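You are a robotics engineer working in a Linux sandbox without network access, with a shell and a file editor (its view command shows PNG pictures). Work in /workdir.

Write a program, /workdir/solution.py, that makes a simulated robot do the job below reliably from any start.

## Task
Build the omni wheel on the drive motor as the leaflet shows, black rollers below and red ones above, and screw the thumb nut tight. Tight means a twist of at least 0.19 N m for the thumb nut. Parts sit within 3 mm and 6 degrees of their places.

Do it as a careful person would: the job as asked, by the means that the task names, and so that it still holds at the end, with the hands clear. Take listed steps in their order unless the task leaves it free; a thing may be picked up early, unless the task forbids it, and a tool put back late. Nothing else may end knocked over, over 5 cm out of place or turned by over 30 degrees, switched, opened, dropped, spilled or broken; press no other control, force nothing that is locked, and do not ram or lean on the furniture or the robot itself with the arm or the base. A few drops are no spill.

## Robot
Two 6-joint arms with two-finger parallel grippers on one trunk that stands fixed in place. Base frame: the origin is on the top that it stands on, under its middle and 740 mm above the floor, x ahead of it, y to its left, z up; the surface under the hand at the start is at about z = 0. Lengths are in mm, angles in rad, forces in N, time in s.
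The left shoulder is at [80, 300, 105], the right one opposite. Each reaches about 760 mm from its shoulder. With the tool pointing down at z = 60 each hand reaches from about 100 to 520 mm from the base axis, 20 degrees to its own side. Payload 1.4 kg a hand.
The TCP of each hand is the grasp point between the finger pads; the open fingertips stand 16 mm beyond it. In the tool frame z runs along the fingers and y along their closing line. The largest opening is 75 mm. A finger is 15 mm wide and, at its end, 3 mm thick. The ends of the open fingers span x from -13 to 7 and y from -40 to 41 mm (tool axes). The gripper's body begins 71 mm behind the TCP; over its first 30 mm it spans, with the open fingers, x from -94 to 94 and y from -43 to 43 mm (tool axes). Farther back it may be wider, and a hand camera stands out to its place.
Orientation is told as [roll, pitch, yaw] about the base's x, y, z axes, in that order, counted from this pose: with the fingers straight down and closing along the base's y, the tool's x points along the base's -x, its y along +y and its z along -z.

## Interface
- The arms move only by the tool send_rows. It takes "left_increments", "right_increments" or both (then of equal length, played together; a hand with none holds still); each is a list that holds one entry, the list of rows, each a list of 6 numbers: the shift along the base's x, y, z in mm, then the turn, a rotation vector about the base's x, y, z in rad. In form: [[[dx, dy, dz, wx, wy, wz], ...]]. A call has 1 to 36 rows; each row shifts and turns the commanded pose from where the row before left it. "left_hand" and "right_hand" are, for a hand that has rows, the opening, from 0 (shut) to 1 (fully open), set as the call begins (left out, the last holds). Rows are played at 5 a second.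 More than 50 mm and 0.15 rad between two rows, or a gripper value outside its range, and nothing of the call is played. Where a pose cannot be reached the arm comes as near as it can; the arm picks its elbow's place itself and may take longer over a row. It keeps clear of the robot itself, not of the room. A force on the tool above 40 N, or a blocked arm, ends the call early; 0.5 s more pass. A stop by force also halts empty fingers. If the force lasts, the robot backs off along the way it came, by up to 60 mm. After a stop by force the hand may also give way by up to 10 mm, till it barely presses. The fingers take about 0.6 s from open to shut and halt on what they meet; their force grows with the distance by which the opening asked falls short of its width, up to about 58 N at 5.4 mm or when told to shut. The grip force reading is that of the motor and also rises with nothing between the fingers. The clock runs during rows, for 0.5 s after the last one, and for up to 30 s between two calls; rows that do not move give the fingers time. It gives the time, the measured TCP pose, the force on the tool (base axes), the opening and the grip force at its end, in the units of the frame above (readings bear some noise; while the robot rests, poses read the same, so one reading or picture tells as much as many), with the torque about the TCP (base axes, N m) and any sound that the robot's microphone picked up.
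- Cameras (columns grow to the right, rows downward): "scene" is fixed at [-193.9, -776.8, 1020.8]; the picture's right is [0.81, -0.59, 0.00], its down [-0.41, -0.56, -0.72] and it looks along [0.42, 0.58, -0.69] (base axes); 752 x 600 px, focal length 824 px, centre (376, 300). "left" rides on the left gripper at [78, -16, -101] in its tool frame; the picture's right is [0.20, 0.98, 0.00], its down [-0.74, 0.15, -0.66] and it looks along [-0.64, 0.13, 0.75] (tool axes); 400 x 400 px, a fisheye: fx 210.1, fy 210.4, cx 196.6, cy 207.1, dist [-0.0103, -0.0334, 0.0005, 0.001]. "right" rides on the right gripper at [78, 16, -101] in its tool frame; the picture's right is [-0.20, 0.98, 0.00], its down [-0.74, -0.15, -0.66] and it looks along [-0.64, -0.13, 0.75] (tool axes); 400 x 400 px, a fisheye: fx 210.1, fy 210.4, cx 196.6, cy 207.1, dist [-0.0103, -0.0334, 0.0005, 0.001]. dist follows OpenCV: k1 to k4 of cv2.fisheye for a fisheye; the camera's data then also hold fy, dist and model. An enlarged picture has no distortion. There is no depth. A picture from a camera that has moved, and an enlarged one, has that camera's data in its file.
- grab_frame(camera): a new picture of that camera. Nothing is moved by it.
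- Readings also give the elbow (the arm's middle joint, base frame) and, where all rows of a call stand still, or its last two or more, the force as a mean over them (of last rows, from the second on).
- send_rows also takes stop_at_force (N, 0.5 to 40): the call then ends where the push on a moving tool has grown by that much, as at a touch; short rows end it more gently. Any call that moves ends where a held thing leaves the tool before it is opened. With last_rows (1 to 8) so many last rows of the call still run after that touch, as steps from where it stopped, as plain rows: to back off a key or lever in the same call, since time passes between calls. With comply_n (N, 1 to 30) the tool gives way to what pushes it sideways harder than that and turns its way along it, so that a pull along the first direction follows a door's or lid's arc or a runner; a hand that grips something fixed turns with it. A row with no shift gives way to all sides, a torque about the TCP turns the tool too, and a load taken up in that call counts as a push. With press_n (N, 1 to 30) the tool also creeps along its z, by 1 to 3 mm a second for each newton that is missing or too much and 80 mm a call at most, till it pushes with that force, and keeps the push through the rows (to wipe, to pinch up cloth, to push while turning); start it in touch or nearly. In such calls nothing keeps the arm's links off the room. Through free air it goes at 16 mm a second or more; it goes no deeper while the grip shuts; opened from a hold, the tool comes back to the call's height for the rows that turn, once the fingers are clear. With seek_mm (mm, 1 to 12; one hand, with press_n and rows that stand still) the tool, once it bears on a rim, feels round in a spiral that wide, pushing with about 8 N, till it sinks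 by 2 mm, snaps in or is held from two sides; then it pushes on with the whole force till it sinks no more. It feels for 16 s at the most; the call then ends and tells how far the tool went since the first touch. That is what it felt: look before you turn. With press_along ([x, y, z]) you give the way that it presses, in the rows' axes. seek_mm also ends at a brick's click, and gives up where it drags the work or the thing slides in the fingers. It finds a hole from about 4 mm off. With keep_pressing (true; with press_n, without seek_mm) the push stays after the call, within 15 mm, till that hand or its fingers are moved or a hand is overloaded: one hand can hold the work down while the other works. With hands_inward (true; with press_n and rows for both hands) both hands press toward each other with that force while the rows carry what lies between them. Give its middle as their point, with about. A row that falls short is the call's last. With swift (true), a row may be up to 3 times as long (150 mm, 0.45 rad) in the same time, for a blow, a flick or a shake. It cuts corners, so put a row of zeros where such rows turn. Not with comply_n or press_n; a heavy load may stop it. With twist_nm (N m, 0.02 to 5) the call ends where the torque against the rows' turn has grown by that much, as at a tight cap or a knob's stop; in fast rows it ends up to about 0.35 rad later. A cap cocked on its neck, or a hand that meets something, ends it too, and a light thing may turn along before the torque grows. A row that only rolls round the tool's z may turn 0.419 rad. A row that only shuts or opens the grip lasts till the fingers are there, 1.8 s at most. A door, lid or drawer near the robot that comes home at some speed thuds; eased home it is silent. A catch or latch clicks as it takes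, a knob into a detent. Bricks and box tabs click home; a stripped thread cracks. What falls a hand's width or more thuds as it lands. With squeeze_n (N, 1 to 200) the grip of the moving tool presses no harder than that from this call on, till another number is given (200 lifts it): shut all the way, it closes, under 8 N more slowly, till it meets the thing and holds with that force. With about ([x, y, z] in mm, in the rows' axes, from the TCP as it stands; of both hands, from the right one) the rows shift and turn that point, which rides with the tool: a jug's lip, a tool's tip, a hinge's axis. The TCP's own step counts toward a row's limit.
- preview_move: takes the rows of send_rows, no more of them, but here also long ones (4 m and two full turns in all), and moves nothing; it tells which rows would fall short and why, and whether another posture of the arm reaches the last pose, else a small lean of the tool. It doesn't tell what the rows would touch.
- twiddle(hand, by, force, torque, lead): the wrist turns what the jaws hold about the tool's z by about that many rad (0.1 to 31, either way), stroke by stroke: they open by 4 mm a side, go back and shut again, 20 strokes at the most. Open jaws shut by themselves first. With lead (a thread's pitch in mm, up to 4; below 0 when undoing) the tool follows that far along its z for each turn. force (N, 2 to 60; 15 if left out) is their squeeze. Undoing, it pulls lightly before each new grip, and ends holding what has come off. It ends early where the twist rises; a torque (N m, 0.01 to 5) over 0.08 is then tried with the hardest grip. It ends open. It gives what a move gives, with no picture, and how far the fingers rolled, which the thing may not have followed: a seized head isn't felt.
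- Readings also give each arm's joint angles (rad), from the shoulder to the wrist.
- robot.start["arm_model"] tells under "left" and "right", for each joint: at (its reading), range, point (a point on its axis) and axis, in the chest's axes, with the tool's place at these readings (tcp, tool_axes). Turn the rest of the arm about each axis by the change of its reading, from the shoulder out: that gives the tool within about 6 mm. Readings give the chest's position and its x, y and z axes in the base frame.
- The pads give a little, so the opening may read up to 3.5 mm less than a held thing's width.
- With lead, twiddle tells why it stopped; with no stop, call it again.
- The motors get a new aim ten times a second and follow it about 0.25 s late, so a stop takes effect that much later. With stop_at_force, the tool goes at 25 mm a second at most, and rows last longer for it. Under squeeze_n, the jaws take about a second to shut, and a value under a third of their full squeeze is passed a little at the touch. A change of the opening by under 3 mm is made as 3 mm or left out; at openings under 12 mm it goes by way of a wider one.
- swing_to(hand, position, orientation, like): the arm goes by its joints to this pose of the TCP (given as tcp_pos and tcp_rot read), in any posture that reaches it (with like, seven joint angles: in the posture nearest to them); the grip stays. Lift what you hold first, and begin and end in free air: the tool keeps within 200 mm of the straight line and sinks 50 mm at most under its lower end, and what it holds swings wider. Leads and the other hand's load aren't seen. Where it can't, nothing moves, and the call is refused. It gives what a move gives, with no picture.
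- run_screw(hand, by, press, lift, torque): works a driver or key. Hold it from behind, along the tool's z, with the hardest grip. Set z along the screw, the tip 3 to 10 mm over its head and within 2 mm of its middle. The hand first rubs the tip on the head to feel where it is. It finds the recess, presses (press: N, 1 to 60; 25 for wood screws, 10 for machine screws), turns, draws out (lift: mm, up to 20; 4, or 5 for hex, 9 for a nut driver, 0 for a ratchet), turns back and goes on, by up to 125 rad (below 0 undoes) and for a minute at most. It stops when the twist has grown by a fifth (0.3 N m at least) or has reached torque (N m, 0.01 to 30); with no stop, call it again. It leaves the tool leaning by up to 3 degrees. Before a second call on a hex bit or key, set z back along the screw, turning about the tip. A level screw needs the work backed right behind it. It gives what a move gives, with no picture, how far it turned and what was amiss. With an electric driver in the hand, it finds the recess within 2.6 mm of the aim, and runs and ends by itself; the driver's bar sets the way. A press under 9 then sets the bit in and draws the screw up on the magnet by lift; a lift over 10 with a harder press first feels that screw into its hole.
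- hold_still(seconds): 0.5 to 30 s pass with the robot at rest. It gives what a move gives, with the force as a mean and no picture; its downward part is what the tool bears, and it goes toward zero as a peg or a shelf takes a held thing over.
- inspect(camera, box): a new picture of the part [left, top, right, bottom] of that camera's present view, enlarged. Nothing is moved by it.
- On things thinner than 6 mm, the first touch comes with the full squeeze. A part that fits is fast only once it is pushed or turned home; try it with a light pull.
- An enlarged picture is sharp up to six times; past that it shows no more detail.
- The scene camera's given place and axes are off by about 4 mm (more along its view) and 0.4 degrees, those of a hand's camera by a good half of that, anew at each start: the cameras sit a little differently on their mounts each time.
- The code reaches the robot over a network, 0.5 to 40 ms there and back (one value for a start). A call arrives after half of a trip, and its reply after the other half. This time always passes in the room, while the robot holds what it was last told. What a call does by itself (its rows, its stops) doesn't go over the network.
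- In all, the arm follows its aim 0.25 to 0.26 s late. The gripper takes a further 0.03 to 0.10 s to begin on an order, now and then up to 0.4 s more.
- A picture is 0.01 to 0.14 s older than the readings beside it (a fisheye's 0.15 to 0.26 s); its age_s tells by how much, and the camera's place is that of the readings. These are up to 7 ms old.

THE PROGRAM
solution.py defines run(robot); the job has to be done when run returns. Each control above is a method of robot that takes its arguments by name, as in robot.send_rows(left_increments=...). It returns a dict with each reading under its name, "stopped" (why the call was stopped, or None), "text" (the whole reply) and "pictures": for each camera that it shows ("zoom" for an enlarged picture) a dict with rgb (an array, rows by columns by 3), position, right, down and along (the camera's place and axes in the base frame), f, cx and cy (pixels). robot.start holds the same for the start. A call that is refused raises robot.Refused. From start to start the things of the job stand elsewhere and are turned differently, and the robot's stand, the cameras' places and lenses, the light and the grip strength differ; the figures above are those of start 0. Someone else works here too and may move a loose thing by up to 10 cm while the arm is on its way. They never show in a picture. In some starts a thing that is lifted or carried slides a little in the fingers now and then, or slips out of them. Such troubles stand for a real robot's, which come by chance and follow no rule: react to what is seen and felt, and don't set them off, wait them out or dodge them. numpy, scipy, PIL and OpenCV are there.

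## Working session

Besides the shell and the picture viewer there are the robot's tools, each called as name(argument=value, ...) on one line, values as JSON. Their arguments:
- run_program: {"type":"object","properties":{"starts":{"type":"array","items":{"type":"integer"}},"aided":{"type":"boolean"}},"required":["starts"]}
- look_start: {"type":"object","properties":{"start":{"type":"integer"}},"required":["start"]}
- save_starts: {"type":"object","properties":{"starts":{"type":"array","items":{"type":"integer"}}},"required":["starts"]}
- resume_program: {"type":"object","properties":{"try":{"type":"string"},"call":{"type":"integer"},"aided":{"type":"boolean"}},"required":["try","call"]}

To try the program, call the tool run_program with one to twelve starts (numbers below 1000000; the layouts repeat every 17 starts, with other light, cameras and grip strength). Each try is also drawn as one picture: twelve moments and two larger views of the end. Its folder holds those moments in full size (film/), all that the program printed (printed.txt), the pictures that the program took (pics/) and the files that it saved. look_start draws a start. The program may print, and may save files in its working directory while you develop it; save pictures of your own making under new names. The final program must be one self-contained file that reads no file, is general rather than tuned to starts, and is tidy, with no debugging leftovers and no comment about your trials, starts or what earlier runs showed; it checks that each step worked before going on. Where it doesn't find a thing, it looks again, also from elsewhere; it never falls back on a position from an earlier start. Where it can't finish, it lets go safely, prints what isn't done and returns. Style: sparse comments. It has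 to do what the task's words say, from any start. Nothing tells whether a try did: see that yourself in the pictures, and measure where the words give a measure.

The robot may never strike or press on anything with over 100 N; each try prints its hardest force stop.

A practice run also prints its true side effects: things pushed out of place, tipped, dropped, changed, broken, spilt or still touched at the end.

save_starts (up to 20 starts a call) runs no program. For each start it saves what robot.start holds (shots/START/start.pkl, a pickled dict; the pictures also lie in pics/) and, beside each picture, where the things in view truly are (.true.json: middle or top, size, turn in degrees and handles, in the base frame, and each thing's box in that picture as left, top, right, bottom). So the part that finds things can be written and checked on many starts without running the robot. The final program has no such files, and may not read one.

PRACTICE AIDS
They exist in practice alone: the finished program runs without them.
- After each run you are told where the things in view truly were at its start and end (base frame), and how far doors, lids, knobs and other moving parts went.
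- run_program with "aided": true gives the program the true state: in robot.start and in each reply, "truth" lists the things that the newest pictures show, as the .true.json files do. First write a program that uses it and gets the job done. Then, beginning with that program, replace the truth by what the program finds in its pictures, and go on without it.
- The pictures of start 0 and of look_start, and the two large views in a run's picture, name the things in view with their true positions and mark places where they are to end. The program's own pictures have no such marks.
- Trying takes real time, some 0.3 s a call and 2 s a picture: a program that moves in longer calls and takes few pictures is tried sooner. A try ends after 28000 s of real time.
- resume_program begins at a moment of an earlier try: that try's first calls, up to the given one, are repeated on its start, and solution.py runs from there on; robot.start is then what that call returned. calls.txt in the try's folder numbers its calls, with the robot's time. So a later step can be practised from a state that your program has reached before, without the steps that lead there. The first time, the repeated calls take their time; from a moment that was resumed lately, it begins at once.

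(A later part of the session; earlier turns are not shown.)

```bash
cd /workdir/dev; cat src/a_base.py src/b_shapes.py
```

```text
"""Builds the omni wheel on the drive motor: white plate, black rollers, blue plate, red rollers, yellow plate, nut."""
import collections
import contextlib
import functools
import itertools

import cv2
import numpy as np
from scipy import ndimage
from scipy.spatial import ConvexHull, cKDTree
from scipy.spatial.transform import Rotation

DEG = np.pi / 180
UP = np.array([0.0, 0.0, 1.0])
DOWN = np.diag([-1.0, 1.0, -1.0])


# ---------------------------------------------------------------- poses

def unit(v):
    v = np.asarray(v, float)
    return v / np.maximum(np.linalg.norm(v, axis=-1, keepdims=True), 1e-12)


def rot(v):
    return cv2.Rodrigues(np.array(v, float))[0]


def rotvec(R):
    return Rotation.from_matrix(R).as_rotvec()


def pose(p=(0, 0, 0), R=None):
    T = np.eye(4)
    T[:3, 3] = p
    if R is not None:
        T[:3, :3] = R
    return T


def upright(p, yaw=0.0):
    return pose(p, rot([0, 0, yaw]))


def inv(T):
    return pose(-T[:3, :3].T @ T[:3, 3], T[:3, :3].T)


def apply(T, P):
    return np.asarray(P, float) @ T[:3, :3].T + T[:3, 3]


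def shifted(T, d):
    return pose(T[:3, 3] + d, T[:3, :3])


def nudged(T, x):
    return pose(T[:3, 3] + x[:3], rot(x[3:]) @ T[:3, :3])


def offset(A, B):
    """The shift and the turn that lead from pose B to pose A."""
    return np.r_[A[:3, 3] - B[:3, 3], rotvec(A[:3, :3] @ B[:3, :3].T)]


def yaw_of(T):
    return np.arctan2(T[1, 0] - T[0, 1], T[0, 0] + T[1, 1])


def tilt_of(T):
    return np.arccos(np.clip(T[2, 2], -1, 1))


def wrap(a, period=2 * np.pi):
    return (a + period / 2) % period - period / 2


def turn_between(a, b):
    axis = np.cross(a, b)
    return rot(unit(axis) * np.arctan2(np.linalg.norm(axis), np.dot(a, b)))


def norm(v):
    return np.linalg.norm(v, axis=-1)


# ---------------------------------------------------------------- shapes

class Solid:
    """A convex piece, with its outward planes and its edges cut into short lengths."""

    def __init__(self, points, colour=None, drawn=True):
        points = np.asarray(points, float)
        hull = ConvexHull(points)
        self.colour, self.points = colour, points[hull.vertices]
        self.planes = np.unique(hull.equations.round(5), axis=0)
        self.middle = (points.min(0) + points.max(0)) / 2
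        self.radius = norm(points - self.middle).max()
        self.triangles = points[hull.simplices]
        self.edges = []
        if not drawn:
            return
        normals = hull.equations[:, :3]
        for i, (corners, others) in enumerate(zip(hull.simplices, hull.neighbors)):
            for k, j in enumerate(others):
                if j > i and normals[i] @ normals[j] < 0.99999:
                    a, b = points[np.delete(corners, k)]
                    n = int(np.ceil(norm(b - a) / 2.0))
                    self.edges += [[a + (b - a) * (m + 0.5) / n, (b - a) / n, normals[i], normals[j]]
                                   for m in range(n)]

    def outside(self, P):
        """How far points lie outside (a lower bound), negative within."""
        return (P @ self.planes[:, :3].T + self.planes[:, 3]).max(-1)

    def blocks(self, eye, P):
        ray = P - eye
        t = np.clip((ray @ (self.middle - eye)) / (ray * ray).sum(1), 0, 1)
        near = np.flatnonzero(norm(eye + t[:, None] * ray - self.middle) < self.radius)
        hit = np.zeros(len(P), bool)
        slope = ray[near] @ self.planes[:, :3].T
        slope[np.abs(slope) < 1e-9] = 1e-9
        t = -(self.planes[:, :3] @ eye + self.planes[:, 3]) / slope
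        enter = np.where(slope < 0, t, 0).max(1, initial=0)
        hit[near] = enter < np.where(slope > 0, t, 1).min(1, initial=1)
        return hit


class Shape:
    """A union of convex pieces; only the edges that lie on its surface are kept."""

    def __init__(self, solids):
        self.solids = solids
        edges = np.array([e for s in solids for e in s.edges]).reshape(-1, 4, 3)
        colour = np.array([s.colour for s in solids for _ in s.edges], object)
        p, n1, n2 = edges[:, 0], edges[:, 2], edges[:, 3]
        split = unit(n1 - n2)
        a, b = (self.outside(p + 0.25 * unit(n + k * split)) < 0 for n, k in ((n1, 3), (n2, -3)))
        a, b = a | (self.outside(p + 0.2 * (n1 - 0.5 * n2)) < 0), b | (self.outside(p + 0.2 * (n2 - 0.5 * n1)) < 0)
        sharp = (n1 * n2).sum(1) < 0.85
        keep = (self.outside(p + 0.1 * unit(n1 + n2)) > 0) & ~(sharp & (a | b))
        self.p, self.t, self.n1, self.n2 = edges[keep].transpose(1, 0, 2)
        self.sharp, self.colour = sharp[keep], colour[keep]
        self.points = np.concatenate([s.points for s in solids])

    def outside(self, P):
        return np.min([s.outside(P) for s in self.solids], 0)

    def blocks(self, eye, P):
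        return np.any([s.blocks(eye, P) for s in self.solids], 0)

    @functools.lru_cache(None)
    def skin(self, step):
        """Points about a step apart on the surface."""
        found = []
        for corners in np.concatenate([s.triangles for s in self.solids]):
            n = int(norm(corners - np.roll(corners, 1, 0)).max() / step * 1.3) + 1
            i, j = np.triu_indices(n + 1)
            found.append(np.c_[i, j - i, n - j] @ corners / n)
        P = np.concatenate(found)
        return P[np.unique((P / step).round().astype(int), axis=0, return_index=True)[1]]


def ring(r, z, n=40):
    a = np.arange(n) * 2 * np.pi / n
    return np.c_[r * np.cos(a), r * np.sin(a), np.full(n, z)]


def lathe(profile, n=40):
    return np.concatenate([ring(r, z, n) for r, z in profile])


def prism(outline, z0, z1, yaw=0.0):
    return apply(upright([0, 0, 0], yaw), [[x, y, z] for x, y in outline for z in (z0, z1)])


def box(x0, x1, y0, y1, z0, z1):
    return np.array(list(itertools.product((x0, x1), (y0, y1), (z0, z1))), float)


def rounded_box(hx, hy, z0, z1, r):
    a = np.linspace(0, np.pi / 2, 5)
    cap = np.array([[np.cos(u) * np.cos(v), np.sin(u) * np.cos(v), np.sin(v)] for u in a for v in a])
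    corner = r * np.unique(cap.round(9), axis=0) + [hx - r, hy - r, (z1 - z0) / 2 - r]
    return np.concatenate([corner * s for s in box(-1, 1, -1, 1, -1, 1)]) + [0, 0, (z0 + z1) / 2]


HOLE, HUB, SEAT_RADIUS = 8.3, 17.0, 46.0
QUARTERS = np.arange(4) * np.pi / 2


def hub(z0, z1, colour):
    a = np.linspace(-np.pi / 4, np.pi / 4, 11)
    outline = [(HOLE, -HOLE), (HOLE, HOLE)] + list(zip(HUB * np.cos(a), HUB * np.sin(a)))
    return [Solid(prism(outline, z0, z1, q), colour) for q in QUARTERS]


def star(z0, z1, yaw, colour, notched):
    """Four arms with wedge-shaped heads; at yaw 0 they lie on the diagonals."""
    rim = [(52.4, 21), (52.4, 26.5), (48.5, 33.9), (41, 41), (21, 21)]
    spoke = [(13, -6.5), (13, 6.5), (38, 6.5), (38, -6.5)]
    pieces = []
    for q in QUARTERS + yaw:
        pieces.append(prism(spoke, z0, z1, q + np.pi / 4))
        for flip in (1, -1):
            half = [prism(rim, z0, z1 - 6 if notched else z1)]
            if notched:
                half += [prism([(51.6, 27.7), (48.5, 33.9), (41, 41), (27.7, 27.7)], z1 - 6, z1),
                         np.r_[prism([(21, 21), (41.3, 21), (41.3, 27.7), (27.7, 27.7)], z1 - 6, z1),
                               box(42, 43, 21, 27.7, z1 - 6, z1 - 1.8)],
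                         np.r_[box(50.6, 52.4, 21, 26.5, z1 - 6, z1), box(49, 50, 21, 26.5, z1 - 6, z1 - 1.8)]]
            pieces += [apply(upright([0, 0, 0], q), h if flip > 0 else h[:, [1, 0, 2]]) for h in half]
    return [Solid(p, colour) for p in pieces]


def roller(colour):
    x = np.linspace(-20, 20, 11)
    barrel = lathe(zip(np.sqrt(60 ** 2 - x ** 2) - SEAT_RADIUS, x), 32)
    pin = lathe([(2.1, -26.5), (2.5, -26.1), (2.5, 26.1), (2.1, 26.5)], 16)
    return Shape([Solid(barrel[:, [2, 0, 1]], colour), Solid(pin[:, [2, 0, 1]], "steel")])


COLLAR_TOP, SQUARE_TOP, SHAFT_TOP = 80.0, 126.5, 143.0


def motor():
    square = np.r_[box(-8, 8, -8, 8, 79, 123.8), box(-5.9, 5.9, -5.9, 5.9, SQUARE_TOP, SQUARE_TOP)]
    return Shape([Solid(rounded_box(64.8, 59.8, 0, 12.4, 2), "grey"),
                  Solid(rounded_box(29, 29, 9, 56, 2.8), "black"),
                  Solid(rounded_box(30.2, 30.2, 49.3, 66, 5), "steel"),
                  Solid(lathe([(16.8, 63), (16.8, 79.3)]), "steel"),
                  Solid(square, "steel"),
                  Solid(lathe([(4.7, SQUARE_TOP), (4.7, 140), (4, SHAFT_TOP)], 24), "steel")])


def nut():
    a = np.linspace(0, np.pi / 4, 6)
    wedge = [(r * np.cos(u), r * np.sin(u)) for r, angles in ((17.8, a), (5.6, a[[0, -1]])) for u in angles]
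    return Shape([Solid(prism(wedge, 4, 16, k * np.pi / 4), "brass") for k in range(8)])


def rack():
    posts = [box(x + e - 2.5, x + e + 2.5, y - 7, y + 7, 4, 26) for x, y in RACK_SEATS for e in (-24, 24)]
    return Shape([Solid(box(-85, 85, -98, 98, 0, 4), "grey")] + [Solid(p, "grey", False) for p in posts])


def finger():
    """The finger on the +y side with the hand shut, in the tool's frame."""
    cuts = [np.r_[box(x0, x1, y0, y0 + 0.8, z, z), box(x0 + 0.9, x1 - 1.1, y1, y1, z, z)] for z, x0, x1, y0, y1 in (
        (16, -5.4, 5, 0, 2.9), (14.8, -6.4, 6, 0, 3.2), (0.6, -19.2, 6.7, 0, 5.1), (-20, -36, 8.1, 1.1, 8.9),
        (-32, -50, 9.5, 1.3, 14), (-48, -88, 11, 1.5, 21), (-58, -94, 12, 1.5, 22))]
    return Shape([Solid(np.r_[a, b], "black", a[0, 2] > 0) for a, b in zip(cuts, cuts[1:])])


def palm():
    return Shape([Solid(p, None, False) for p in (box(-94, 6, -43, 43, -90, -68), box(-94, -30, -25, 25, -68, -58),
                                                  lathe([(32, -90), (32, -200)], 12) - [44, 0, 0])])


def fittings():
    """The hand camera on its bracket, and the box opposite."""
    bracket = np.r_[box(70, 85, -24, 24, -125, -110), box(-20, -5, -8, 8, -175, -160)]
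    return Shape([Solid(p, None, False) for p in (box(61, 95, -33, 33, -125, -85), bracket,
                                                  box(-112, -70, -20, 20, -135, -90))])


RACK_SEATS = list(itertools.product((-45, 45), (-75, -25, 25, 75)))
MAST = np.array([[0.0, 0, 60], [-165, 0, 540]])
FINGER, PALM, FITTINGS = finger(), palm(), fittings()
LINK = Shape([Solid(lathe([(50, 0), (50, 264)], 12), None, False)])
SHEET = Shape([Solid([(x, y + e, z) for x in (-210, 210) for y, z in ((-71, -134), (71, 134)) for e in (0, 2)], "grey")])
SHAPES = {
    "white": Shape(hub(0, 12, "white") + star(0, 12, 0, "white", True)),
    "blue": Shape(hub(0, 28, "blue") + star(0, 7, 0, "blue", False) + star(16, 28, np.pi / 4, "blue", True)),
    "yellow": Shape(hub(0, 7, "yellow") + star(0, 7, np.pi / 4, "yellow", False)),
    "black": roller("black"),
    "red": roller("red"),
    "nut": nut(),
    "motor": motor(),
    "rack": rack(),
    "leaflet": Shape([Solid([(x, y, z) for x in (-210, 210) for y, z in ((-97, 0), (45, 268), (97, 0))], None, False)]),
    "mast": Shape([Solid(lathe([(52, 0), (52, 65)], 12), None, False),
                   Solid(np.concatenate([ring(24, 0, 8) + end for end in MAST]), None, False)]),
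}
```

```bash
cd /workdir/dev; cat src/c_fit.py src/d_kin.py
```

```text
# ---------------------------------------------------------------- pictures and model fitting

def ramp(x, a, b):
    return np.clip((x - a) / (b - a), 0, 1)


def tint_of(rgb):
    """The camera's colour cast and brightness, from the green table top."""
    level = np.log(rgb[::3, ::3].reshape(-1, 3) + 8.0)
    red, green, blue = level.T
    table = (2 * green - red - blue > 0.2) & (green > np.maximum(red, blue) + 0.04) & (green > 3.9)
    return np.median(level[table], 0) + [0.16, 0, 0.13] if table.sum() > 50 else np.full(3, 5.0)


def likeness(rgb, tint, name):
    """How well pixels suit a colour, from 0 to 1."""
    level = np.log(rgb + 8.0) - tint
    u, w, bright = level[..., 0] - level[..., 1], level[..., 2] - level[..., 1], level.max(-1)
    if name == "blue":
        return ramp(w - u, 0.25, 0.5) * ramp(w, 0.1, 0.25)
    if name == "yellow":
        return ramp(w, -0.42, -0.62) * ramp(u, 0.65, 0.45) * ramp(u, -0.05, 0.08)
    if name == "brass":
        return ramp(w, -0.22, -0.4) * ramp(u, -0.12, -0.02)
    if name == "red":
        return ramp(u, 0.4, 0.7) * ramp(w, -0.5, -0.3)
    if name == "green":
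        return ramp(u + w, -0.12, -0.22) * ramp(np.abs(u - w), 0.3, 0.18)
    if name == "black":
        return ramp(bright, -0.45, -0.75) * ramp(np.hypot(u, w), 0.3, 0.18)
    if name == "steel":
        return ramp(np.hypot(u, w), 0.4, 0.25)
    neutral = ramp(np.hypot(u, w), 0.18, 0.1)
    return neutral * ramp(bright, -0.25, 0.15) if name == "white" else neutral


class View:
    """A picture with its camera; T takes the camera's axes (right, down, along) into the base frame."""

    def __init__(self, data, tint=None, fixed=False):
        self.rgb, self.fixed = np.ascontiguousarray(data["rgb"]), fixed
        self.tint = tint_of(self.rgb) if tint is None else tint
        axes = np.array([data["right"], data["down"], data["along"]], float).T
        self.T = pose(data["position"], rot(rotvec(axes)))
        self.f = np.array([data["f"], data.get("fy", data["f"])], float)
        self.c = np.array([data["cx"], data["cy"]], float) - 0.5
        self.k = np.array(data["dist"], float) if data.get("model") == "fisheye" else None
        self.size = np.array(self.rgb.shape[1::-1])
        self.smooth = cv2.GaussianBlur(self.rgb.astype(np.float32), (0, 0), 0.7)

    @property
    def eye(self):
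        return self.T[:3, 3]

    def project(self, P):
        d = (np.asarray(P, float) - self.eye) @ self.T[:3, :3]
        if self.k is None:
            return d[..., :2] / np.maximum(d[..., 2:], 1e-3) * self.f + self.c
        r = np.maximum(norm(d[..., :2]), 1e-9)
        a = np.minimum(np.arctan2(r, d[..., 2]), 1.4)
        a = a * np.polyval(np.r_[self.k[::-1], 1], a * a)
        return d[..., :2] * (a / r)[..., None] * self.f + self.c

    def inside(self, uv, margin=2):
        ok = ((uv >= margin) & (uv <= self.size - 1 - margin)).all(-1)
        return ok if self.k is None else ok & (norm(uv - self.c) < 1.02 * self.f[0] - margin)

    def sample(self, uv):
        flat = np.clip(uv, -9, 9999).reshape(-1, uv.shape[-2], 2).astype(np.float32)
        out = cv2.remap(self.smooth, flat, None, cv2.INTER_LINEAR, borderMode=cv2.BORDER_REPLICATE)
        return out.reshape(uv.shape[:-1] + (3,))

    def shows(self, P, colour):
        """How well the picture suits a colour at these points; 0 outside it."""
        uv = self.project(P)
        return likeness(self.sample(uv), self.tint, colour) * self.inside(uv)


def visible_edges(view, items, blockers=(), limit=500):
    """Points on the visible edges of the (shape, pose) items: place, direction, outward side, outline, colour."""
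    found = []
    for shape, T in items:
        eye = apply(inv(T), view.eye)
        to_eye = unit(eye - shape.p)
        f1, f2 = (to_eye * shape.n1).sum(1), (to_eye * shape.n2).sum(1)
        outline = f1 * f2 < 0
        k = outline | (shape.sharp & (f1 > 0.08) & (f2 > 0.08))
        R = T[:3, :3]
        found.append((apply(T, shape.p[k]), shape.t[k] @ R.T, unit(shape.n1[k] + shape.n2[k]) @ R.T,
                      outline[k], shape.colour[k]))
    p, t, out, outline, colour = (np.concatenate(x) for x in zip(*found))
    uv = view.project(p)
    length = np.minimum(norm(view.project(p + t) - uv), 50) * view.inside(uv, 3)
    step = max(length.sum() / (2 * limit), 2.0)
    k = np.flatnonzero(np.diff(np.floor(np.cumsum(length) / step), prepend=0) > 0)
    for shape, T in list(items) + list(blockers):
        if len(k):
            k = k[~shape.blocks(apply(inv(T), view.eye), apply(inv(T), p[k] + 0.15 * out[k]))]
    return p[k], unit(t[k]), out[k], outline[k], colour[k]


class Probe:
    """Search lines across the model's edges in one view, with the picture's edge strength along them."""

    def __init__(self, view, items, blockers, reach, limit):
        self.view = view
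        self.p, t, out, self.outline, self.colour = visible_edges(view, items, blockers, limit)
        if len(self.p) < 4:
            self.p = self.p[:0]
            return
        self.uv = view.project(self.p)
        along = unit(view.project(self.p + 0.1 * t) - self.uv)
        n = np.c_[-along[:, 1], along[:, 0]]
        self.n = n * np.where(((view.project(self.p + 0.1 * out) - self.uv) * n).sum(1) < 0, -1, 1)[:, None]
        steps = np.arange(-reach - 3, reach + 4)
        line = self.uv[:, None] + steps[None, :, None] * self.n[:, None]
        rgb = sum(view.sample(line + s * along[:, None]) for s in (-1.3, 0, 1.3)) / 3
        level = np.log(rgb + 14)
        change = level[:, 2:] - level[:, :-2]
        grey = change.mean(2, keepdims=True)
        slope = np.sqrt(grey[..., 0] ** 2 + 2 * ((change - grey) ** 2).sum(2))
        left, mid, right = slope[:, 1:-3], slope[:, 2:-2], slope[:, 3:-1]
        peak = (mid > left) & (mid >= right) & view.inside(line[:, 3:-3])
        self.at = steps[3:-3] + np.clip(0.5 * (left - right) / np.minimum(left - 2 * mid + right, -1e-9), -0.5, 0.5)
        height = mid - 0.5 * np.minimum(slope[:, :-4], slope[:, 4:])
        self.strength = peak * np.clip((height - 0.025) / 0.09, 0, 1)
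        for name in set(self.colour):
            k = self.colour == name
            like = likeness(rgb[k], view.tint, name)
            inner = np.maximum(like[:, :-6], like[:, 1:-5])
            outer = np.minimum(like[:, 5:-1], like[:, 6:])
            if name == "white":
                inner = np.maximum(inner, 0.6 * likeness(rgb[k], view.tint, "grey")[:, 1:-5])
            self.strength[k] *= inner * np.where(self.outline[k, None], 1 - 0.5 * outer, 0.2 + 0.5 * outer)

    def match(self, points, sigma):
        """For each line: how far along it the likely edge lies from the point, and how sure that is."""
        gap = self.at - ((self.view.project(points) - self.uv) * self.n).sum(1)[:, None]
        w = self.strength * np.exp(-0.5 * (gap / sigma) ** 2)
        total = w.sum(1)
        return (w * gap).sum(1) / (total + 1e-9), total / (total + 0.25)


class Fit:
    def __init__(self, T, score, count):
        self.T, self.score, self.count = T, score, count
        self.merit = score * min(count / 80, 1)


def fit(views, parts, T, prior=None, blockers=(), reaches=(16, 8, 4), limit=400):
    """Moves the rigid set of (shape, pose) parts from pose T till its edges lie on those of the pictures.

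    prior is (pose, 6 x 6 information matrix) for shift and turn in the frame of the fit.
    """
    home, stiffness = prior or (T, np.diag([1 / 30.0 ** 2] * 3 + [1 / 0.3 ** 2] * 3))
    score, count = 0.0, 0
    for reach in reaches:
        probes = [Probe(v, [(s, T @ L) for s, L in parts], blockers, reach, limit) for v in views]
        probes = [(p, apply(inv(T), p.p)) for p in probes if len(p.p)]
        if not probes:
            return Fit(T, 0.0, 0)
        for sigma in np.maximum(reach * np.array([0.55, 0.45, 0.35, 0.27, 0.2, 0.2]), 0.8):
            H, g = stiffness.copy(), stiffness @ offset(home, T)
            for probe, local in probes:
                P = apply(T, local)
                gap, w = probe.match(P, sigma)
                uv = probe.view.project(P)
                J = np.stack([((probe.view.project(P + 0.05 * e) - uv) * probe.n).sum(1) / 0.05 for e in np.eye(3)], 1)
                J = np.c_[J, np.cross(P - T[:3, 3], J)]
                w = w / (10 * sigma ** 2)
                H += J.T @ (J * w[:, None])
                g += J.T @ (w * gap)
            T = nudged(T, np.linalg.solve(H, g))
        sure = np.concatenate([probe.match(apply(T, local), 1.0)[1] for probe, local in probes])
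        score, count = sure.mean() / 0.8, len(sure)
    return Fit(T, score, count)


# ---------------------------------------------------------------- searching a picture

CELL = 2.5
SEARCH = {  # colour, height of the outline over the table, over the part's origin, yaws to try
    "white": ("white", 15, 10, np.arange(0, 90, 7.5)),
    "blue": ("blue", 26, 22, np.arange(0, 90, 7.5)),
    "yellow": ("yellow", 19, 6, np.arange(0, 90, 7.5)),
    "black": ("black", 21, 0, np.arange(0, 180, 15)),
    "red": ("red", 21, 0, np.arange(0, 180, 15)),
    "nut": ("yellow", 11, 11, [0]),
    "motor": ("grey", 6, 6, np.arange(0, 180, 7.5)),
    "rack": ("grey", 4, 4, np.arange(0, 180, 7.5)),
}


@functools.lru_cache(None)
def stencils(name):
    """The thing's outline from above at each yaw: positive within, negative in a band around it."""
    shape, made = SHAPES[name], []
    n = int(norm(shape.points[:, :2]).max() / CELL) + 7
    for yaw in SEARCH[name][3]:
        mask = np.zeros((2 * n + 1, 2 * n + 1), np.uint8)
        for solid in shape.solids:
            if solid.colour != "steel":
                xy = apply(upright([0, 0, 0], yaw * DEG), solid.points)[:, 1::-1] / CELL + n
                cv2.fillConvexPoly(mask, cv2.convexHull((16 * xy).round().astype(np.int32)), 1, shift=4)
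        within, around = ndimage.distance_transform_edt(mask), ndimage.distance_transform_edt(1 - mask)
        within, around = (within > 1) & (within < 9), (around > 1) & (around < 6)
        made.append((within / within.sum() - around / around.sum()).astype(np.float32))
    return made


def hunt(view, name, middle=(300, 0), reach=650, count=4):
    """Rough poses at which the picture, laid out on the table, looks like the thing; the best first."""
    colour, z, lift, yaws = SEARCH[name]
    steps = np.arange(-reach - 90, reach + 90, CELL)
    P = np.stack(np.meshgrid(middle[0] + steps, middle[1] + steps, [z], indexing="ij"), -1)[:, :, 0]
    like = view.shows(P, colour)
    if colour == "grey":
        like = np.maximum(like, 0.6 * view.inside(view.project(P))) * (1 - view.shows(P, "green"))
    scores = np.array([cv2.filter2D(like.astype(np.float32), -1, k) for k in stencils(name)])
    best = scores.max(0) * (norm(P[..., :2] - middle[:2]) < reach)
    peaks = np.argwhere((best == ndimage.maximum_filter(best, 13)) & (best > 0.2))
    peaks = sorted(map(tuple, peaks), key=lambda ij: -best[ij])[:count]
    return [upright(P[i, j] - lift * UP, yaws[scores[:, i, j].argmax()] * DEG) for i, j in peaks]


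def spread(mm, degrees):
    """An information matrix for a pose that is known to about so much."""
    return np.diag(1 / np.r_[np.broadcast_to(mm, 3), np.broadcast_to(degrees, 3) * DEG] ** 2)


def scattered(T, rings, step=11.0):
    return [shifted(T, d) for k in range(rings + 1) for d in ring(k * step, 0, max(6 * k, 1))]


def lookalikes(name, T, riders=()):
    square = (0, 90, 180, 270) if riders else (0, 90)
    angles = {"blue": (0, 22.5, 45, 67.5), "motor": square, "rack": square, "red": (0, 40, -40), "black": (0, 40, -40)}
    return [T @ upright([0, 0, 0], a * DEG) for a in angles.get(name, [0])]


def lock_on(view, name, starts, blockers=(), riders=()):
    """Fits a thing from each of some rough poses, and gives the best fit."""
    pivot = pose(90 * UP * (name == "motor"))
    parts = [(s, inv(pivot) @ L) for s, L in [(SHAPES[name], np.eye(4)), *riders]]
    here = (starts[0] @ pivot)[:3, 3]
    wide = np.clip(9 * norm(view.project(here + view.T[:3, 0]) - view.project(here)), 4, 24)
    reaches = np.geomspace(wide, 3, 3).round().astype(int)
    known = spread([15, 15, 6 if view.fixed else 12], [1, 1, 20] if view.fixed and name not in PLATES else [8, 8, 20])
    best = max((fit([view], parts, T @ pivot, (T @ pivot, known), blockers, reaches, 150) for T in starts),
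               key=lambda f: f.merit)
    best = fit([view], parts, best.T, (shifted(best.T, (here[2] - best.T[2, 3]) * UP), known), blockers, reaches[1:])
    best.T = best.T @ inv(pivot)
    return best


def grounded(view, p, z):
    """The point at the same bearing and distance from the camera, but at a known height."""
    d, drop = p - view.eye, z - view.eye[2]
    return view.eye + unit(d * [1, 1, 0]) * np.sqrt(max(d @ d - drop ** 2, 1)) + drop * UP


DRAWINGS = {  # the leaflet's main blots by colour: right and up from the middle of the sheet, radius
    (0.7, 0.7, 0.7): [(-52, 22, 28), (48, 20, 26), (152, 20, 26), (-152, -108, 28), (-50, -110, 28)],
    (0.35, 0.35, 0.35): [(-150, 22, 34), (48, 62, 24), (55, -105, 36)],
    (0.2, 0.3, 0.55): [(152, 63, 26), (182, 105, 12)],
    (0.7, 0.45, 0.5): [(-153, -68, 24), (-115, -26, 12)],
    (0.7, 0.4, 0.2): [(-50, -70, 18), (-53, -26, 13), (52, -55, 31), (152, -90, 47)],
}


def leaflet_match(view, places, step):
    """How well the picture agrees with the leaflet standing at each of the places (x, y, z, yaw)."""
    u, v = (a.ravel() for a in np.meshgrid(np.arange(-200, 201, step), np.arange(135, -170, -step)))
    ink = np.where(v[:, None] < -152, [0.55, 0.7, 0.58], 1.0)
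    for colour, blots in DRAWINGS.items():
        for a, b, r in blots:
            ink[np.hypot(u - a, v - b) < r] = colour
    y, z, c, s = -97 + 0.47 * (v + 152), 0.88 * (v + 152), np.cos(places[:, 3:]), np.sin(places[:, 3:])
    uv = view.project(places[:, None, :3] + np.stack(np.broadcast_arrays(c * u - s * y, s * u + c * y, z), -1))
    w = view.inside(uv)[..., None] + 1e-6
    seen, ink = (x - (w * x).sum(1, keepdims=True) / w.sum(1, keepdims=True)
                 for x in (np.log(view.sample(uv) + 14), np.log(ink)[None]))
    seen, ink = (w * (x - 0.6 * x.mean(2, keepdims=True)) for x in (seen, ink))
    size = (seen ** 2).sum((1, 2)) * (ink ** 2).sum((1, 2)) + 1e-3
    return (seen * ink).sum((1, 2)) * np.sqrt(w.mean((1, 2)) / size)


def find_leaflet(view):
    """Finds the leaflet, which faces the middle of the table, by its drawings and then by its edges."""
    places = np.array([(x, y, z, np.arctan2(y, x - 250) - np.pi / 2 + a * DEG)
                       for x in range(150, 851, 25) for y in range(-550, 551, 25) if 200 < np.hypot(x - 250, y) < 620
                       for z in ([0] if view.fixed else range(-44, 45, 22)) for a in range(-56, 57, 7)])
    rng = np.random.default_rng(0)
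    for step, keep, sway in ((50, 1500, 0), (25, 30, 0), (12, 8, 12), (12, 4, 8), (12, 1, 4)):
        more = np.repeat(places, 40 if sway else 0, 0)
        places = np.r_[places, rng.normal(more, sway * np.array([1, 1, 0.1 if view.fixed else 1, 0.005]))]
        scores = np.concatenate([leaflet_match(view, places[k:k + 3000], step) for k in range(0, len(places), 3000)])
        places = places[np.argsort(-scores)[:keep]]
    middle = pose([0, -25, 134])
    T = upright(places[0, :3], places[0, 3]) @ middle
    known = spread([30, 30, 4], [0.5, 0.5, 8]) if view.fixed else spread(40, 8)
    found = fit([view], [(SHEET, np.eye(4))], T, (T, known), (), (12, 8, 5, 3))
    T = upright(grounded(view, found.T[:3, 3], middle[2, 3]), yaw_of(found.T)) @ inv(middle)
    return Fit(T, min(found.score, 1.6 * scores.max()), found.count)


# ---------------------------------------------------------------- kinematics

def turns(axis, angles):
    return Rotation.from_rotvec(np.outer(angles, np.eye(3)[axis])).as_matrix()


class Chain:
    """One arm: base yaw, three pitch joints, wrist yaw and roll. Works on arrays of postures and poses."""

    def __init__(self, model, chest):
        self.used = [i for i, axis in enumerate(model["axis"]) if np.any(axis)]
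        self.low, self.high = np.array(model["range"])[self.used].T
        self.zero = np.array([0, 0, 0, 0, np.pi / 2, 0])
        points, axes, T = [], [], chest
        for k, straight in zip(self.used, self.zero):
            p, a = np.array(model["point"][k]), unit(model["axis"][k])
            points.append(apply(T, p))
            axes.append(T[:3, :3] @ a)
            R = rot(a * (straight - model["at"][k]))
            T = T @ pose(p - R @ p, R)
        self.sign = np.sign(np.array(axes)[range(6), [2, 1, 1, 1, 0, 2]])
        self.foot = points[0] * [1, 1, 0]
        wrist = np.array([points[5][0], points[5][1], points[4][2]])
        self.links = np.diff([self.foot, points[1], points[2], points[3], wrist, apply(T, model["tcp"])], axis=0)

    def frames(self, q):
        """The tool's poses and the places of shoulder, elbow, wrist joint, wrist centre and TCP."""
        a = (np.atleast_2d(q) - self.zero) * self.sign
        stages = [turns(2, a[:, 0])]
        for k in (1, 2, 3):
            stages.append(stages[-1] @ turns(1, a[:, k]))
        stages.append(stages[-1] @ turns(0, a[:, 4]) @ turns(2, a[:, 5]))
        points = self.foot + np.cumsum([R @ link for R, link in zip(stages, self.links)], 0).swapaxes(0, 1)
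        T = np.tile(np.eye(4), (len(a), 1, 1))
        T[:, :3, :3], T[:, :3, 3] = stages[-1], points[:, -1]
        return (T, points) if np.ndim(q) == 2 else (T[0], points[0])

    def forward(self, q):
        return self.frames(q)[0]

    def solve(self, poses):
        """Joint angles, without regard to the limits; a pose out of reach gets a stretched elbow."""
        T = np.reshape(poses, (-1, 4, 4))
        w = T[:, :3, 3] - T[:, :3, :3] @ self.links[4] - self.foot
        heading = np.arctan2(w[:, 1], w[:, 0])
        M = turns(2, -heading) @ T[:, :3, :3]
        pitch = wrap(np.arctan2(M[:, 0, 2], M[:, 2, 2]) - 2) + 2
        shoulder, upper, fore, last = (complex(z, x) for x, _, z in self.links[:4])
        d = w[:, 2] + 1j * norm(w[:, :2]) - shoulder - last * np.exp(1j * pitch)
        bend = np.arccos(np.clip((abs(d) ** 2 - abs(upper) ** 2 - abs(fore) ** 2) / (2 * abs(upper * fore)), -1, 1))
        elbow = bend - np.angle(fore / upper)
        lift = np.angle(d / (upper + fore * np.exp(1j * elbow)))
        a = np.c_[heading, lift, elbow, pitch - lift - elbow, -np.arcsin(np.clip(M[:, 1, 2], -1, 1)),
                  np.arctan2(M[:, 1, 0], M[:, 1, 1])]
        q = a * self.sign + self.zero
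        return q if np.ndim(poses) == 3 else q[0]

    def slack(self, q):
        """The least room to a joint limit, or to an elbow that is all but stretched."""
        return np.minimum(np.minimum(q - self.low, self.high - q).min(-1), (q[..., 2] - 0.5) / 2)
```

```bash
cd /workdir/dev; cat src/e_robot.py src/f_plan.py
```

```text
# ---------------------------------------------------------------- the robot

class Setback(Exception):
    """A step did not go as meant; the work is looked over and the step begun anew."""


class Moved(Setback):
    """A thing was found in a new place, which has been noted."""


class Camera:
    def __init__(self, robot, name):
        self.robot, self.name = robot, name
        self.lens = View(robot.start["pictures"][name])
        self.fix = np.eye(4)

    def view(self, data):
        view = View(data, self.lens.tint, self.name == "scene")
        view.T = view.T @ self.fix
        return view

    def whole(self):
        return self.view(self.robot.grab_frame(camera=self.name)["pictures"][self.name])

    def zoom(self, P, margin=6.0):
        """An enlarged picture that holds the points, with a margin in mm."""
        lens = self.lens
        d = apply(inv(lens.T), P)
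        flat = np.clip(d[:, :2] / np.maximum(d[:, 2:], 1), -1.1, 1.1)
        middle = (flat.min(0) + flat.max(0)) / 2
        half = max(np.ptp(flat, axis=0).max() / 2 + margin / max(d[:, 2].mean(), 60), 0.08 * lens.size[1] / lens.f[0])
        (u0, v0), (u1, v1) = lens.project(apply(lens.T, [[*middle - [half, 0], 1], [*middle + [half, 0], 1]]))
        tall = 8 if lens.k is not None else half * lens.f[0]
        corners = np.clip([u0, (v0 + v1) / 2 - tall, u1, (v0 + v1) / 2 + tall], 0, np.tile(lens.size, 2))
        if (corners[2:] - corners[:2]).min() < 12:
            return self.whole()
        return self.view(self.robot.inspect(camera=self.name, box=[int(c) for c in corners.round()])["pictures"]["zoom"])


LAG = np.array([7, 19, 18, 18, 15, 18]) * 1e-3
SAG = np.array([0, 1, 4, 1, 0, 0]) * 1e-3
MIRROR = np.diag([1.0, -1.0, 1.0, 1.0])
BULK = np.r_[FITTINGS.skin(35), PALM.points, box(-10, 7, -35, 35, 16, 16)]


def hand_parts(T, gap):
    side = pose([0, gap / 2, 0])
    return [(FINGER, T @ side), (FINGER, T @ MIRROR @ side), (PALM, T)]


@functools.lru_cache(None)
def hand_points(gap, fine=True):
    P = FINGER.skin(8)
    if fine:
        P = np.r_[P, FINGER.skin(2)[FINGER.skin(2)[:, 2] > -5], FINGER.skin(3)[FINGER.skin(3)[:, 0] > -40]]
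    P = P + [0, gap / 2, 0]
    return np.r_[P, P * [1, -1, 1], PALM.skin(10 if fine else 20), FITTINGS.skin(15)]


class Arm:
    """Drives one arm by its joints, allowing for the lag that friction causes in each of them."""

    def __init__(self, robot, side):
        self.robot, self.side, self.camera = robot, side, Camera(robot, side)
        chest = pose(robot.start["chest position"], np.array(robot.start["chest axes"], float).T)
        self.chain = Chain(robot.start["arm_model"][side], chest)
        self.aim = self.reading(robot.start)
        self.mount = inv(self.aim) @ self.camera.lens.T
        self.load = None
        self.read(robot.start)

    def reading(self, reply):
        R = Rotation.from_euler("xyz", reply[self.side + "_tcp_rot"]).as_matrix() @ DOWN
        return pose(reply[self.side + "_tcp_pos"], R)

    def read(self, reply):
        self.T = self.reading(reply)
        self.q = self.chain.solve(self.T)
        self.gap, self.twist = reply[self.side + "_finger_gap"], reply[self.side + "_ft_torque"][2]
        self.reply = reply
        self.camera.lens.T = self.T @ self.mount

    def held(self):
        return self.T @ self.load.T

    def parts(self):
        return hand_parts(self.T, self.gap)

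    def with_load(self):
        return self.parts() + ([(self.load.shape, self.held())] if self.load else [])

    def column(self):
        return LINK, pose(self.chain.foot - 110 * UP)

    def body(self):
        joints = self.chain.frames(self.q)[1]
        links = [(LINK, pose(a, turn_between(UP, b - a))) for a, b in zip(joints[:2], joints[1:3])]
        return [self.column(), *links, (FITTINGS, self.T), *self.with_load()]

    def own_room(self, q):
        """Room to spare between the hand and the arm's own column and upper arm, and between the arm and the mast."""
        T, joints = self.chain.frames(q)
        hand = np.einsum("nij,pj->npi", T[:, :3, :3], BULK) + T[:, None, :3, 3]
        links = np.concatenate([np.linspace(joints[:, k], joints[:, k + 1], 8, axis=1) for k in range(3)], 1)
        foot, room = self.chain.foot[None], []
        for P, a, b, least in ((hand, foot, foot + 105 * UP, 78), (hand, joints[:, 0], joints[:, 1], 60),
                               (links, MAST[:1], MAST[1:], 85)):
            d, axis = P - a[:, None], (b - a)[:, None]
            along = np.clip((d * axis).sum(2) / (axis * axis).sum(2), 0, 1)
            room.append(norm(d - along[..., None] * axis).min(1) - least)
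        return np.min(room, 0)

    def slack(self, poses):
        """How freely the arm takes these poses; under 0.03 it does not."""
        q = self.chain.solve(poses)
        return np.minimum(self.chain.slack(q), 0.03 + self.own_room(q) / 160)

    def calibrate(self):
        """Finds where the camera truly sits, from where it sees the open fingertips."""
        fingers = hand_parts(np.eye(4), self.gap)[:2]
        tips = np.concatenate([apply(self.T @ L, FINGER.points[FINGER.points[:, 2] > -10]) for _, L in fingers])
        found = fit([self.camera.zoom(tips, 9)], fingers, self.T, (self.T, spread(4, 0.1)), (), (24, 12, 6, 4))
        if found.score > 0.5:
            mount = inv(found.T) @ self.T @ self.mount
            self.camera.fix = self.camera.fix @ inv(self.mount) @ mount
            self.mount = mount
            self.read(self.reply)
        return found.score > 0.5

    def play(self, postures, gap=None, **options):
        """Sends one row for each posture, rounded as the robot rounds it, and keeps count of its aim."""
        chain = self.chain
        poses = list(chain.forward(np.clip(np.array(postures) - SAG, chain.low + 0.004, chain.high - 0.004)))
        if gap is not None:
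            options[self.side + "_hand"] = float(np.clip(gap / 75, 0, 1))
        while poses:
            rows = []
            while poses and len(rows) < 36:
                d = offset(poses[0], self.aim)
                n = int(max(norm(d[:3]) / 48, norm(d[3:]) / 0.145)) + 1
                rows.append([*(d[:3] / n).round(1).tolist(), *(d[3:] / n).round(4).tolist()])
                self.aim = nudged(self.aim, np.array(rows[-1]))
                poses = poses[n == 1:]
            self.read(self.robot.send_rows(**{self.side + "_increments": [rows]}, **options))
            if self.reply["stopped"]:
                self.aim = self.T
                raise Setback(self.reply["stopped"])
            if "short by" in self.reply["text"]:
                log('SHORT', [l for l in self.reply["text"].splitlines() if "short by" in l])
                self.reset_aim()

    def reset_aim(self):
        """Makes the present pose the robot's aim, which shifts unseen when a row falls short."""
        here, now = self.T, {key: list(self.reply[f"{self.side}_{key}"]) for key in ("tcp_pos", "tcp_rot", "joint angles")}
        with contextlib.suppress(self.robot.Refused):
            self.read(self.robot.swing_to(hand=self.side, position=now["tcp_pos"], orientation=now["tcp_rot"],
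                                          like=now["joint angles"]))
            self.aim = self.T if self.reply["stopped"] else here

    def follow(self, path, step=30.0, gap=None, extra=0.0, wait=0, **options):
        """Goes through the postures, then takes the push off the joints so that they stay where they are."""
        postures = [self.q] * wait
        for a, b in zip([self.q, *path], path):
            d = offset(*self.chain.forward(np.array([b, a])))
            n = int(max(norm(d[:3]), 250 * norm(d[3:]), 250 * np.abs(b - a).max()) / step) + 1
            push = (LAG + extra) * np.clip((b - a) / 0.002, -1, 1)
            postures += list(np.linspace(a, b, n + 1)[1:] + push)
        self.play(postures + [postures[-1]] * 2 + [path[-1]] * 2, gap, **options)

    def eased(self, T):
        """The posture for a pose, with the tool leaning outward as far as the wrist needs it."""
        side = np.cross(unit((T[:3, 3] - self.chain.foot) * [1, 1, 0]), UP)
        q = self.chain.solve(np.array([nudged(T, np.r_[0, 0, 0, side * a]) for a in np.arange(0, 1.2, 0.02)]))
        return q[np.argmax(np.minimum(self.chain.slack(q), 0.04))]

    def aloft(self, heading, height):
        """The drawn-in posture at a heading, which counts toward the middle of the table."""
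        turn = -np.sign(self.chain.foot[1]) * heading * DEG
        return self.eased(upright(self.chain.foot, turn) @ pose([190, 0, height], DOWN))

    def line(self, T):
        """Postures along the straight way to a pose."""
        d = offset(T, self.T)
        n = int(max(norm(d[:3]), 100 * norm(d[3:])) / 25) + 1
        return [self.eased(nudged(self.T, d * (k + 1) / n)) for k in range(n)]

    def glide(self, T, step=15.0, gap=None):
        self.follow(self.line(T), step, gap)

    def grip(self, gap, rows=5, **options):
        self.play([self.q] * rows, gap, **options)

    def raised(self, q, dz):
        """The posture with the TCP so much higher, by the shoulder alone."""
        shoulder, *_, tcp = self.chain.frames(q)[1]
        d = tcp - shoulder
        return q - np.eye(6)[1] * (np.arcsin(np.clip((d[2] + dz) / norm(d), -1, 1)) - np.arcsin(d[2] / norm(d)))

    def wrist_steps(self, point, moves):
        """Turns of the three wrist joints that shift a point of the tool along x and y and turn it about z."""
        local = pose(apply(inv(self.T), point))
        here, *moved = self.chain.forward(self.q + 1e-3 * np.eye(7, 6, -1)[[0, 4, 5, 6]]) @ local
        J = np.array([offset(T, here)[[0, 1, 5]] for T in moved]) / 1e-3
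        return np.asarray(moves) @ np.linalg.inv(J) @ np.eye(6)[3:]

    def trim(self, point, shift, turn=0.0):
        """A fine move of a point of the tool: sideways by the wrist, up or down by the shoulder."""
        q = self.q + self.wrist_steps(point, [shift[0], shift[1], turn])
        rise = shift[2] + point[2] - apply(self.chain.forward(q) @ inv(self.T), point)[2]
        self.follow([self.raised(q, rise) if abs(rise) > 1.2 else q])

    def sink(self, depth, push=0.0):
        self.follow([self.raised(self.q, -depth)], 7, extra=push)

    def rock(self, point, depth, sway, twist, push=0.015):
        """Bears down lightly while the wrist sways and twists, so that the held part feels its way in."""
        t = np.arange(31) * np.pi / 5
        size = np.minimum(t / np.pi, 1) * np.minimum(t[::-1] / np.pi, 1)
        steps = self.wrist_steps(point, np.c_[sway * np.cos(t), sway * np.sin(t), twist * np.sin(0.7 * t)] * size[:, None])
        steps += LAG * np.clip(np.gradient(steps, axis=0) / 0.001, -1, 1)
        down = self.raised(self.q, -depth) + np.eye(6)[1] * (LAG[1] + push)
        self.play([*(down + steps), down, down])


# ---------------------------------------------------------------- planning

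PLATES = {"white": (80.0, 12.0, 0.0), "blue": (92.0, 28.0, np.pi / 4), "yellow": (120.0, 7.0, np.pi / 4)}
ROLLERS = {"black": "white", "red": "blue"}
PIN_DEPTH, THREAD_TOP, NUT_SEAT, PITCH = 3.5, 136.0, 127.0, 1.5


def seats(plate):
    """The rollers' places in a plate, in its own frame."""
    _, thick, gaps = PLATES[plate]
    return [upright([0, 0, 0], gaps + q) @ upright([SEAT_RADIUS, 0, thick - PIN_DEPTH], np.pi / 2) for q in QUARTERS]


def turned(axis, angle):
    return pose(R=rot(np.eye(3)[axis] * angle))


def alike(name, T, like):
    """The pose that looks the same as T and lies nearest to another."""
    if name in ROLLERS or name == "nut":
        k = 0 if name in ROLLERS else 2
        axis = T[:3, k] * np.sign(T[:3, k] @ like[:3, k])
        return pose(T[:3, 3], turn_between(like[:3, k], axis) @ like[:3, :3])
    return T @ turned(2, np.round(yaw_of(inv(T) @ like) / (np.pi / 2)) * np.pi / 2)


def pinch(pitch, depth):
    """The pitched tool with its lowest corner so deep under the origin, and the fingers centred at that level."""
    R = rot([0, -pitch, 0]) @ DOWN
    P = FINGER.skin(1)[FINGER.skin(1)[:, 2] > -8] @ R.T
    level = P[:, 2].min() + depth
    x = P[P[:, 2] < level, 0]
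    return pose([-(x.min() + x.max()) / 2, 0, -level], R)


@functools.lru_cache(None)
def grips(name):
    """The ways to hold a part, as (cost, tool in the part's frame), and the turns that leave the part the same."""
    if name in PLATES:
        _, thick, gaps = PLATES[name]
        ways = [(((a - 17) / 14) ** 2, upright([0, 0, thick], gaps) @ pinch(a * DEG, 6 if a > 5 else 4.5))
                for a in range(-15, 56, 5)]
        return ways, [(0.0, turned(2, q)) for q in QUARTERS]
    if name == "nut":
        ways = [(((a - 10) / 20) ** 2, pose([0, 0, 16]) @ pinch(a * DEG, 9)) for a in range(-15, 56, 5)]
        return ways, [(0.0, turned(2, a * DEG)) for a in range(0, 360, 15)]
    ways = [(((a - 8) / 22) ** 2 + (x / 5) ** 2, pose([x, 0, 0], rot([0, -a * DEG, 0]) @ DOWN) @ pose([2, 0, -10]))
            for a in range(-25, 51, 5) for x in (0, -5, 5)]
    return ways, [((a / 22) ** 2, turned(2, flip) @ turned(0, a * DEG)) for a in range(-35, 36, 5) for flip in (0, np.pi)]


class Thing:
    def __init__(self, name, T):
        self.name, self.shape, self.T = name, SHAPES[name], T

    @property
    def place(self):
        return self.T[:3, 3]

    @property
    def part(self):
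        return self.shape, self.T


class Room:
    """How much room the hand has, from 0 to 4, among the parts it watches and the others, which are less sure."""

    def __init__(self, watched, others):
        near = [apply(T, s.skin(2)) for s, T in watched]
        far = [apply(T, s.skin(8)) - drop * UP for s, T in others for drop in (0, 30, 60)]
        self.near, self.far = (cKDTree(np.concatenate(P + [[[0, 0, -999]]]), balanced_tree=False) for P in (near, far))

    def around(self, T, gap):
        fine, rough = hand_points(gap), hand_points(gap, False)
        near = self.near.query(apply(T, fine), distance_upper_bound=10)[0] / np.clip(0.08 * norm(fine), 4, 10)
        far = self.far.query(apply(T, rough), distance_upper_bound=40)[0] / np.minimum(12 + 0.22 * norm(rough), 40)
        return min(4 * near.min(), 4 * far.min(), apply(T, fine)[:, 2].min() + 4, 4.0)


def best_hold(arm, X, tool, turns_, room, gap, rises=(0,), bound=np.inf):
    """The cheapest of the alike tool poses at a part's pose X: (cost, the turn chosen)."""
    poses = np.array([X @ S @ tool for _, S in turns_])
    slack = np.min([arm.slack(pose(z * UP) @ poses) for z in rises], 0)
    costs = np.array([c for c, _ in turns_]) + (np.maximum(0.22 - slack, 0) / 0.11) ** 2
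    best = bound, None
    for i in np.argsort(costs):
        if costs[i] >= best[0]:
            break
        if slack[i] > 0.03:
            free = room.around(poses[i], gap)
            cost = costs[i] + ((4 - free) / 1.1) ** 2
            if free > 0.8 and cost < best[0]:
                best = cost, turns_[i][1]
    return best


def best_sweep(arm, M, tool, room, gap):
    """The longest clockwise stroke at the nut: (cost, the turn at which it begins, its angle)."""
    yaws = np.arange(0, 720, 5) * DEG
    poses = np.array([M @ upright(NUT_SEAT * UP, a) @ tool for a in yaws[:72]])
    ok = np.min([arm.slack(pose(z * UP) @ poses) for z in (0, 16)], 0) > 0.09
    ok[ok] = [room.around(T, gap) > 1.5 for T in poses[ok]]
    run = list(itertools.accumulate(np.tile(ok, 2), lambda n, good: (n + 1) * good, initial=0))[1:]
    angle = min(5 * (max(run) - 1), 130)
    if angle < 45:
        return np.inf, None, 0.0
    return 3 * (130 / angle - 1), turned(2, yaws[np.argmax(run)] - (5 * (max(run) - 1) - angle) / 2 * DEG), angle * DEG


def route(arm, goal, parts):
    """Postures that lead to the goal, over or around the parts."""
    chain = arm.chain
    tree = cKDTree(np.concatenate([apply(T, s.skin(8)) for s, T in parts]))
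    body = hand_points(round(arm.gap), False)[::2]
    if arm.load:
        body = np.r_[body, apply(arm.load.T, arm.load.shape.skin(10))]

    def room(q):
        T, joints = chain.frames(q)
        hand = np.einsum("nij,pj->npi", T[:, :3, :3], body) + T[:, None, :3, 3]
        links = np.concatenate([np.linspace(joints[:, k], joints[:, k + 1], 7, axis=1) for k in range(3)], 1)[:, 3:]
        return np.min([tree.query(hand, distance_upper_bound=35)[0].min(1), hand[..., 2].min(1) + 10,
                       tree.query(links, distance_upper_bound=80)[0].min(1) - 45,
                       np.minimum(arm.own_room(q) + 15, 35)], 0)

    def over(q, z, radius):
        T = chain.forward(q)
        out = (T[:3, 3] - chain.foot) * [1, 1, 0]
        return arm.eased(shifted(T, max(z - T[2, 3], 0) * UP - unit(out) * max(norm(out) - radius, 0)))

    @functools.lru_cache(None)
    def leg(a, b):
        q = np.linspace(a, b, int(np.abs(np.subtract(a, b)).max() / 0.04) + 2)
        tcp, free = chain.forward(q)[:, :3, 3], room(q)
        steps = norm(np.diff(tcp, axis=0)) + 40 * norm(np.diff(q, axis=0))
        return steps @ (1 + ((35 - free[1:]) / 7) ** 2 + 500 * (free[1:] < least))

    here, there = room(np.array([arm.q, goal]))
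    least = min(8, 0.8 * here, max(0.8 * there, 3))
    stops = [[tuple(over(q, z, r)) for z, r in itertools.product((0, 110, 200, 280, 360), (900, 260, 160))
              if z > 150 or r > 500] for q in (arm.q, goal)]
    ways = [(tuple(arm.q), a, b, tuple(goal)) for k, a in enumerate(stops[0]) for b in (stops[1][0], stops[1][k])]
    ways += [(tuple(arm.q), tuple(arm.q), b, tuple(goal)) for b in stops[1]]
    way = min(ways, key=lambda w: sum(leg(a, b) for a, b in zip(w, w[1:])))
    if sum(leg(a, b) for a, b in zip(way, way[1:])) > 15000:
        raise Setback("no free way for the " + arm.side + " arm")
    return [np.array(b) for a, b in zip(way, way[1:]) if np.abs(np.subtract(a, b)).max() > 0.002] or [goal]
```

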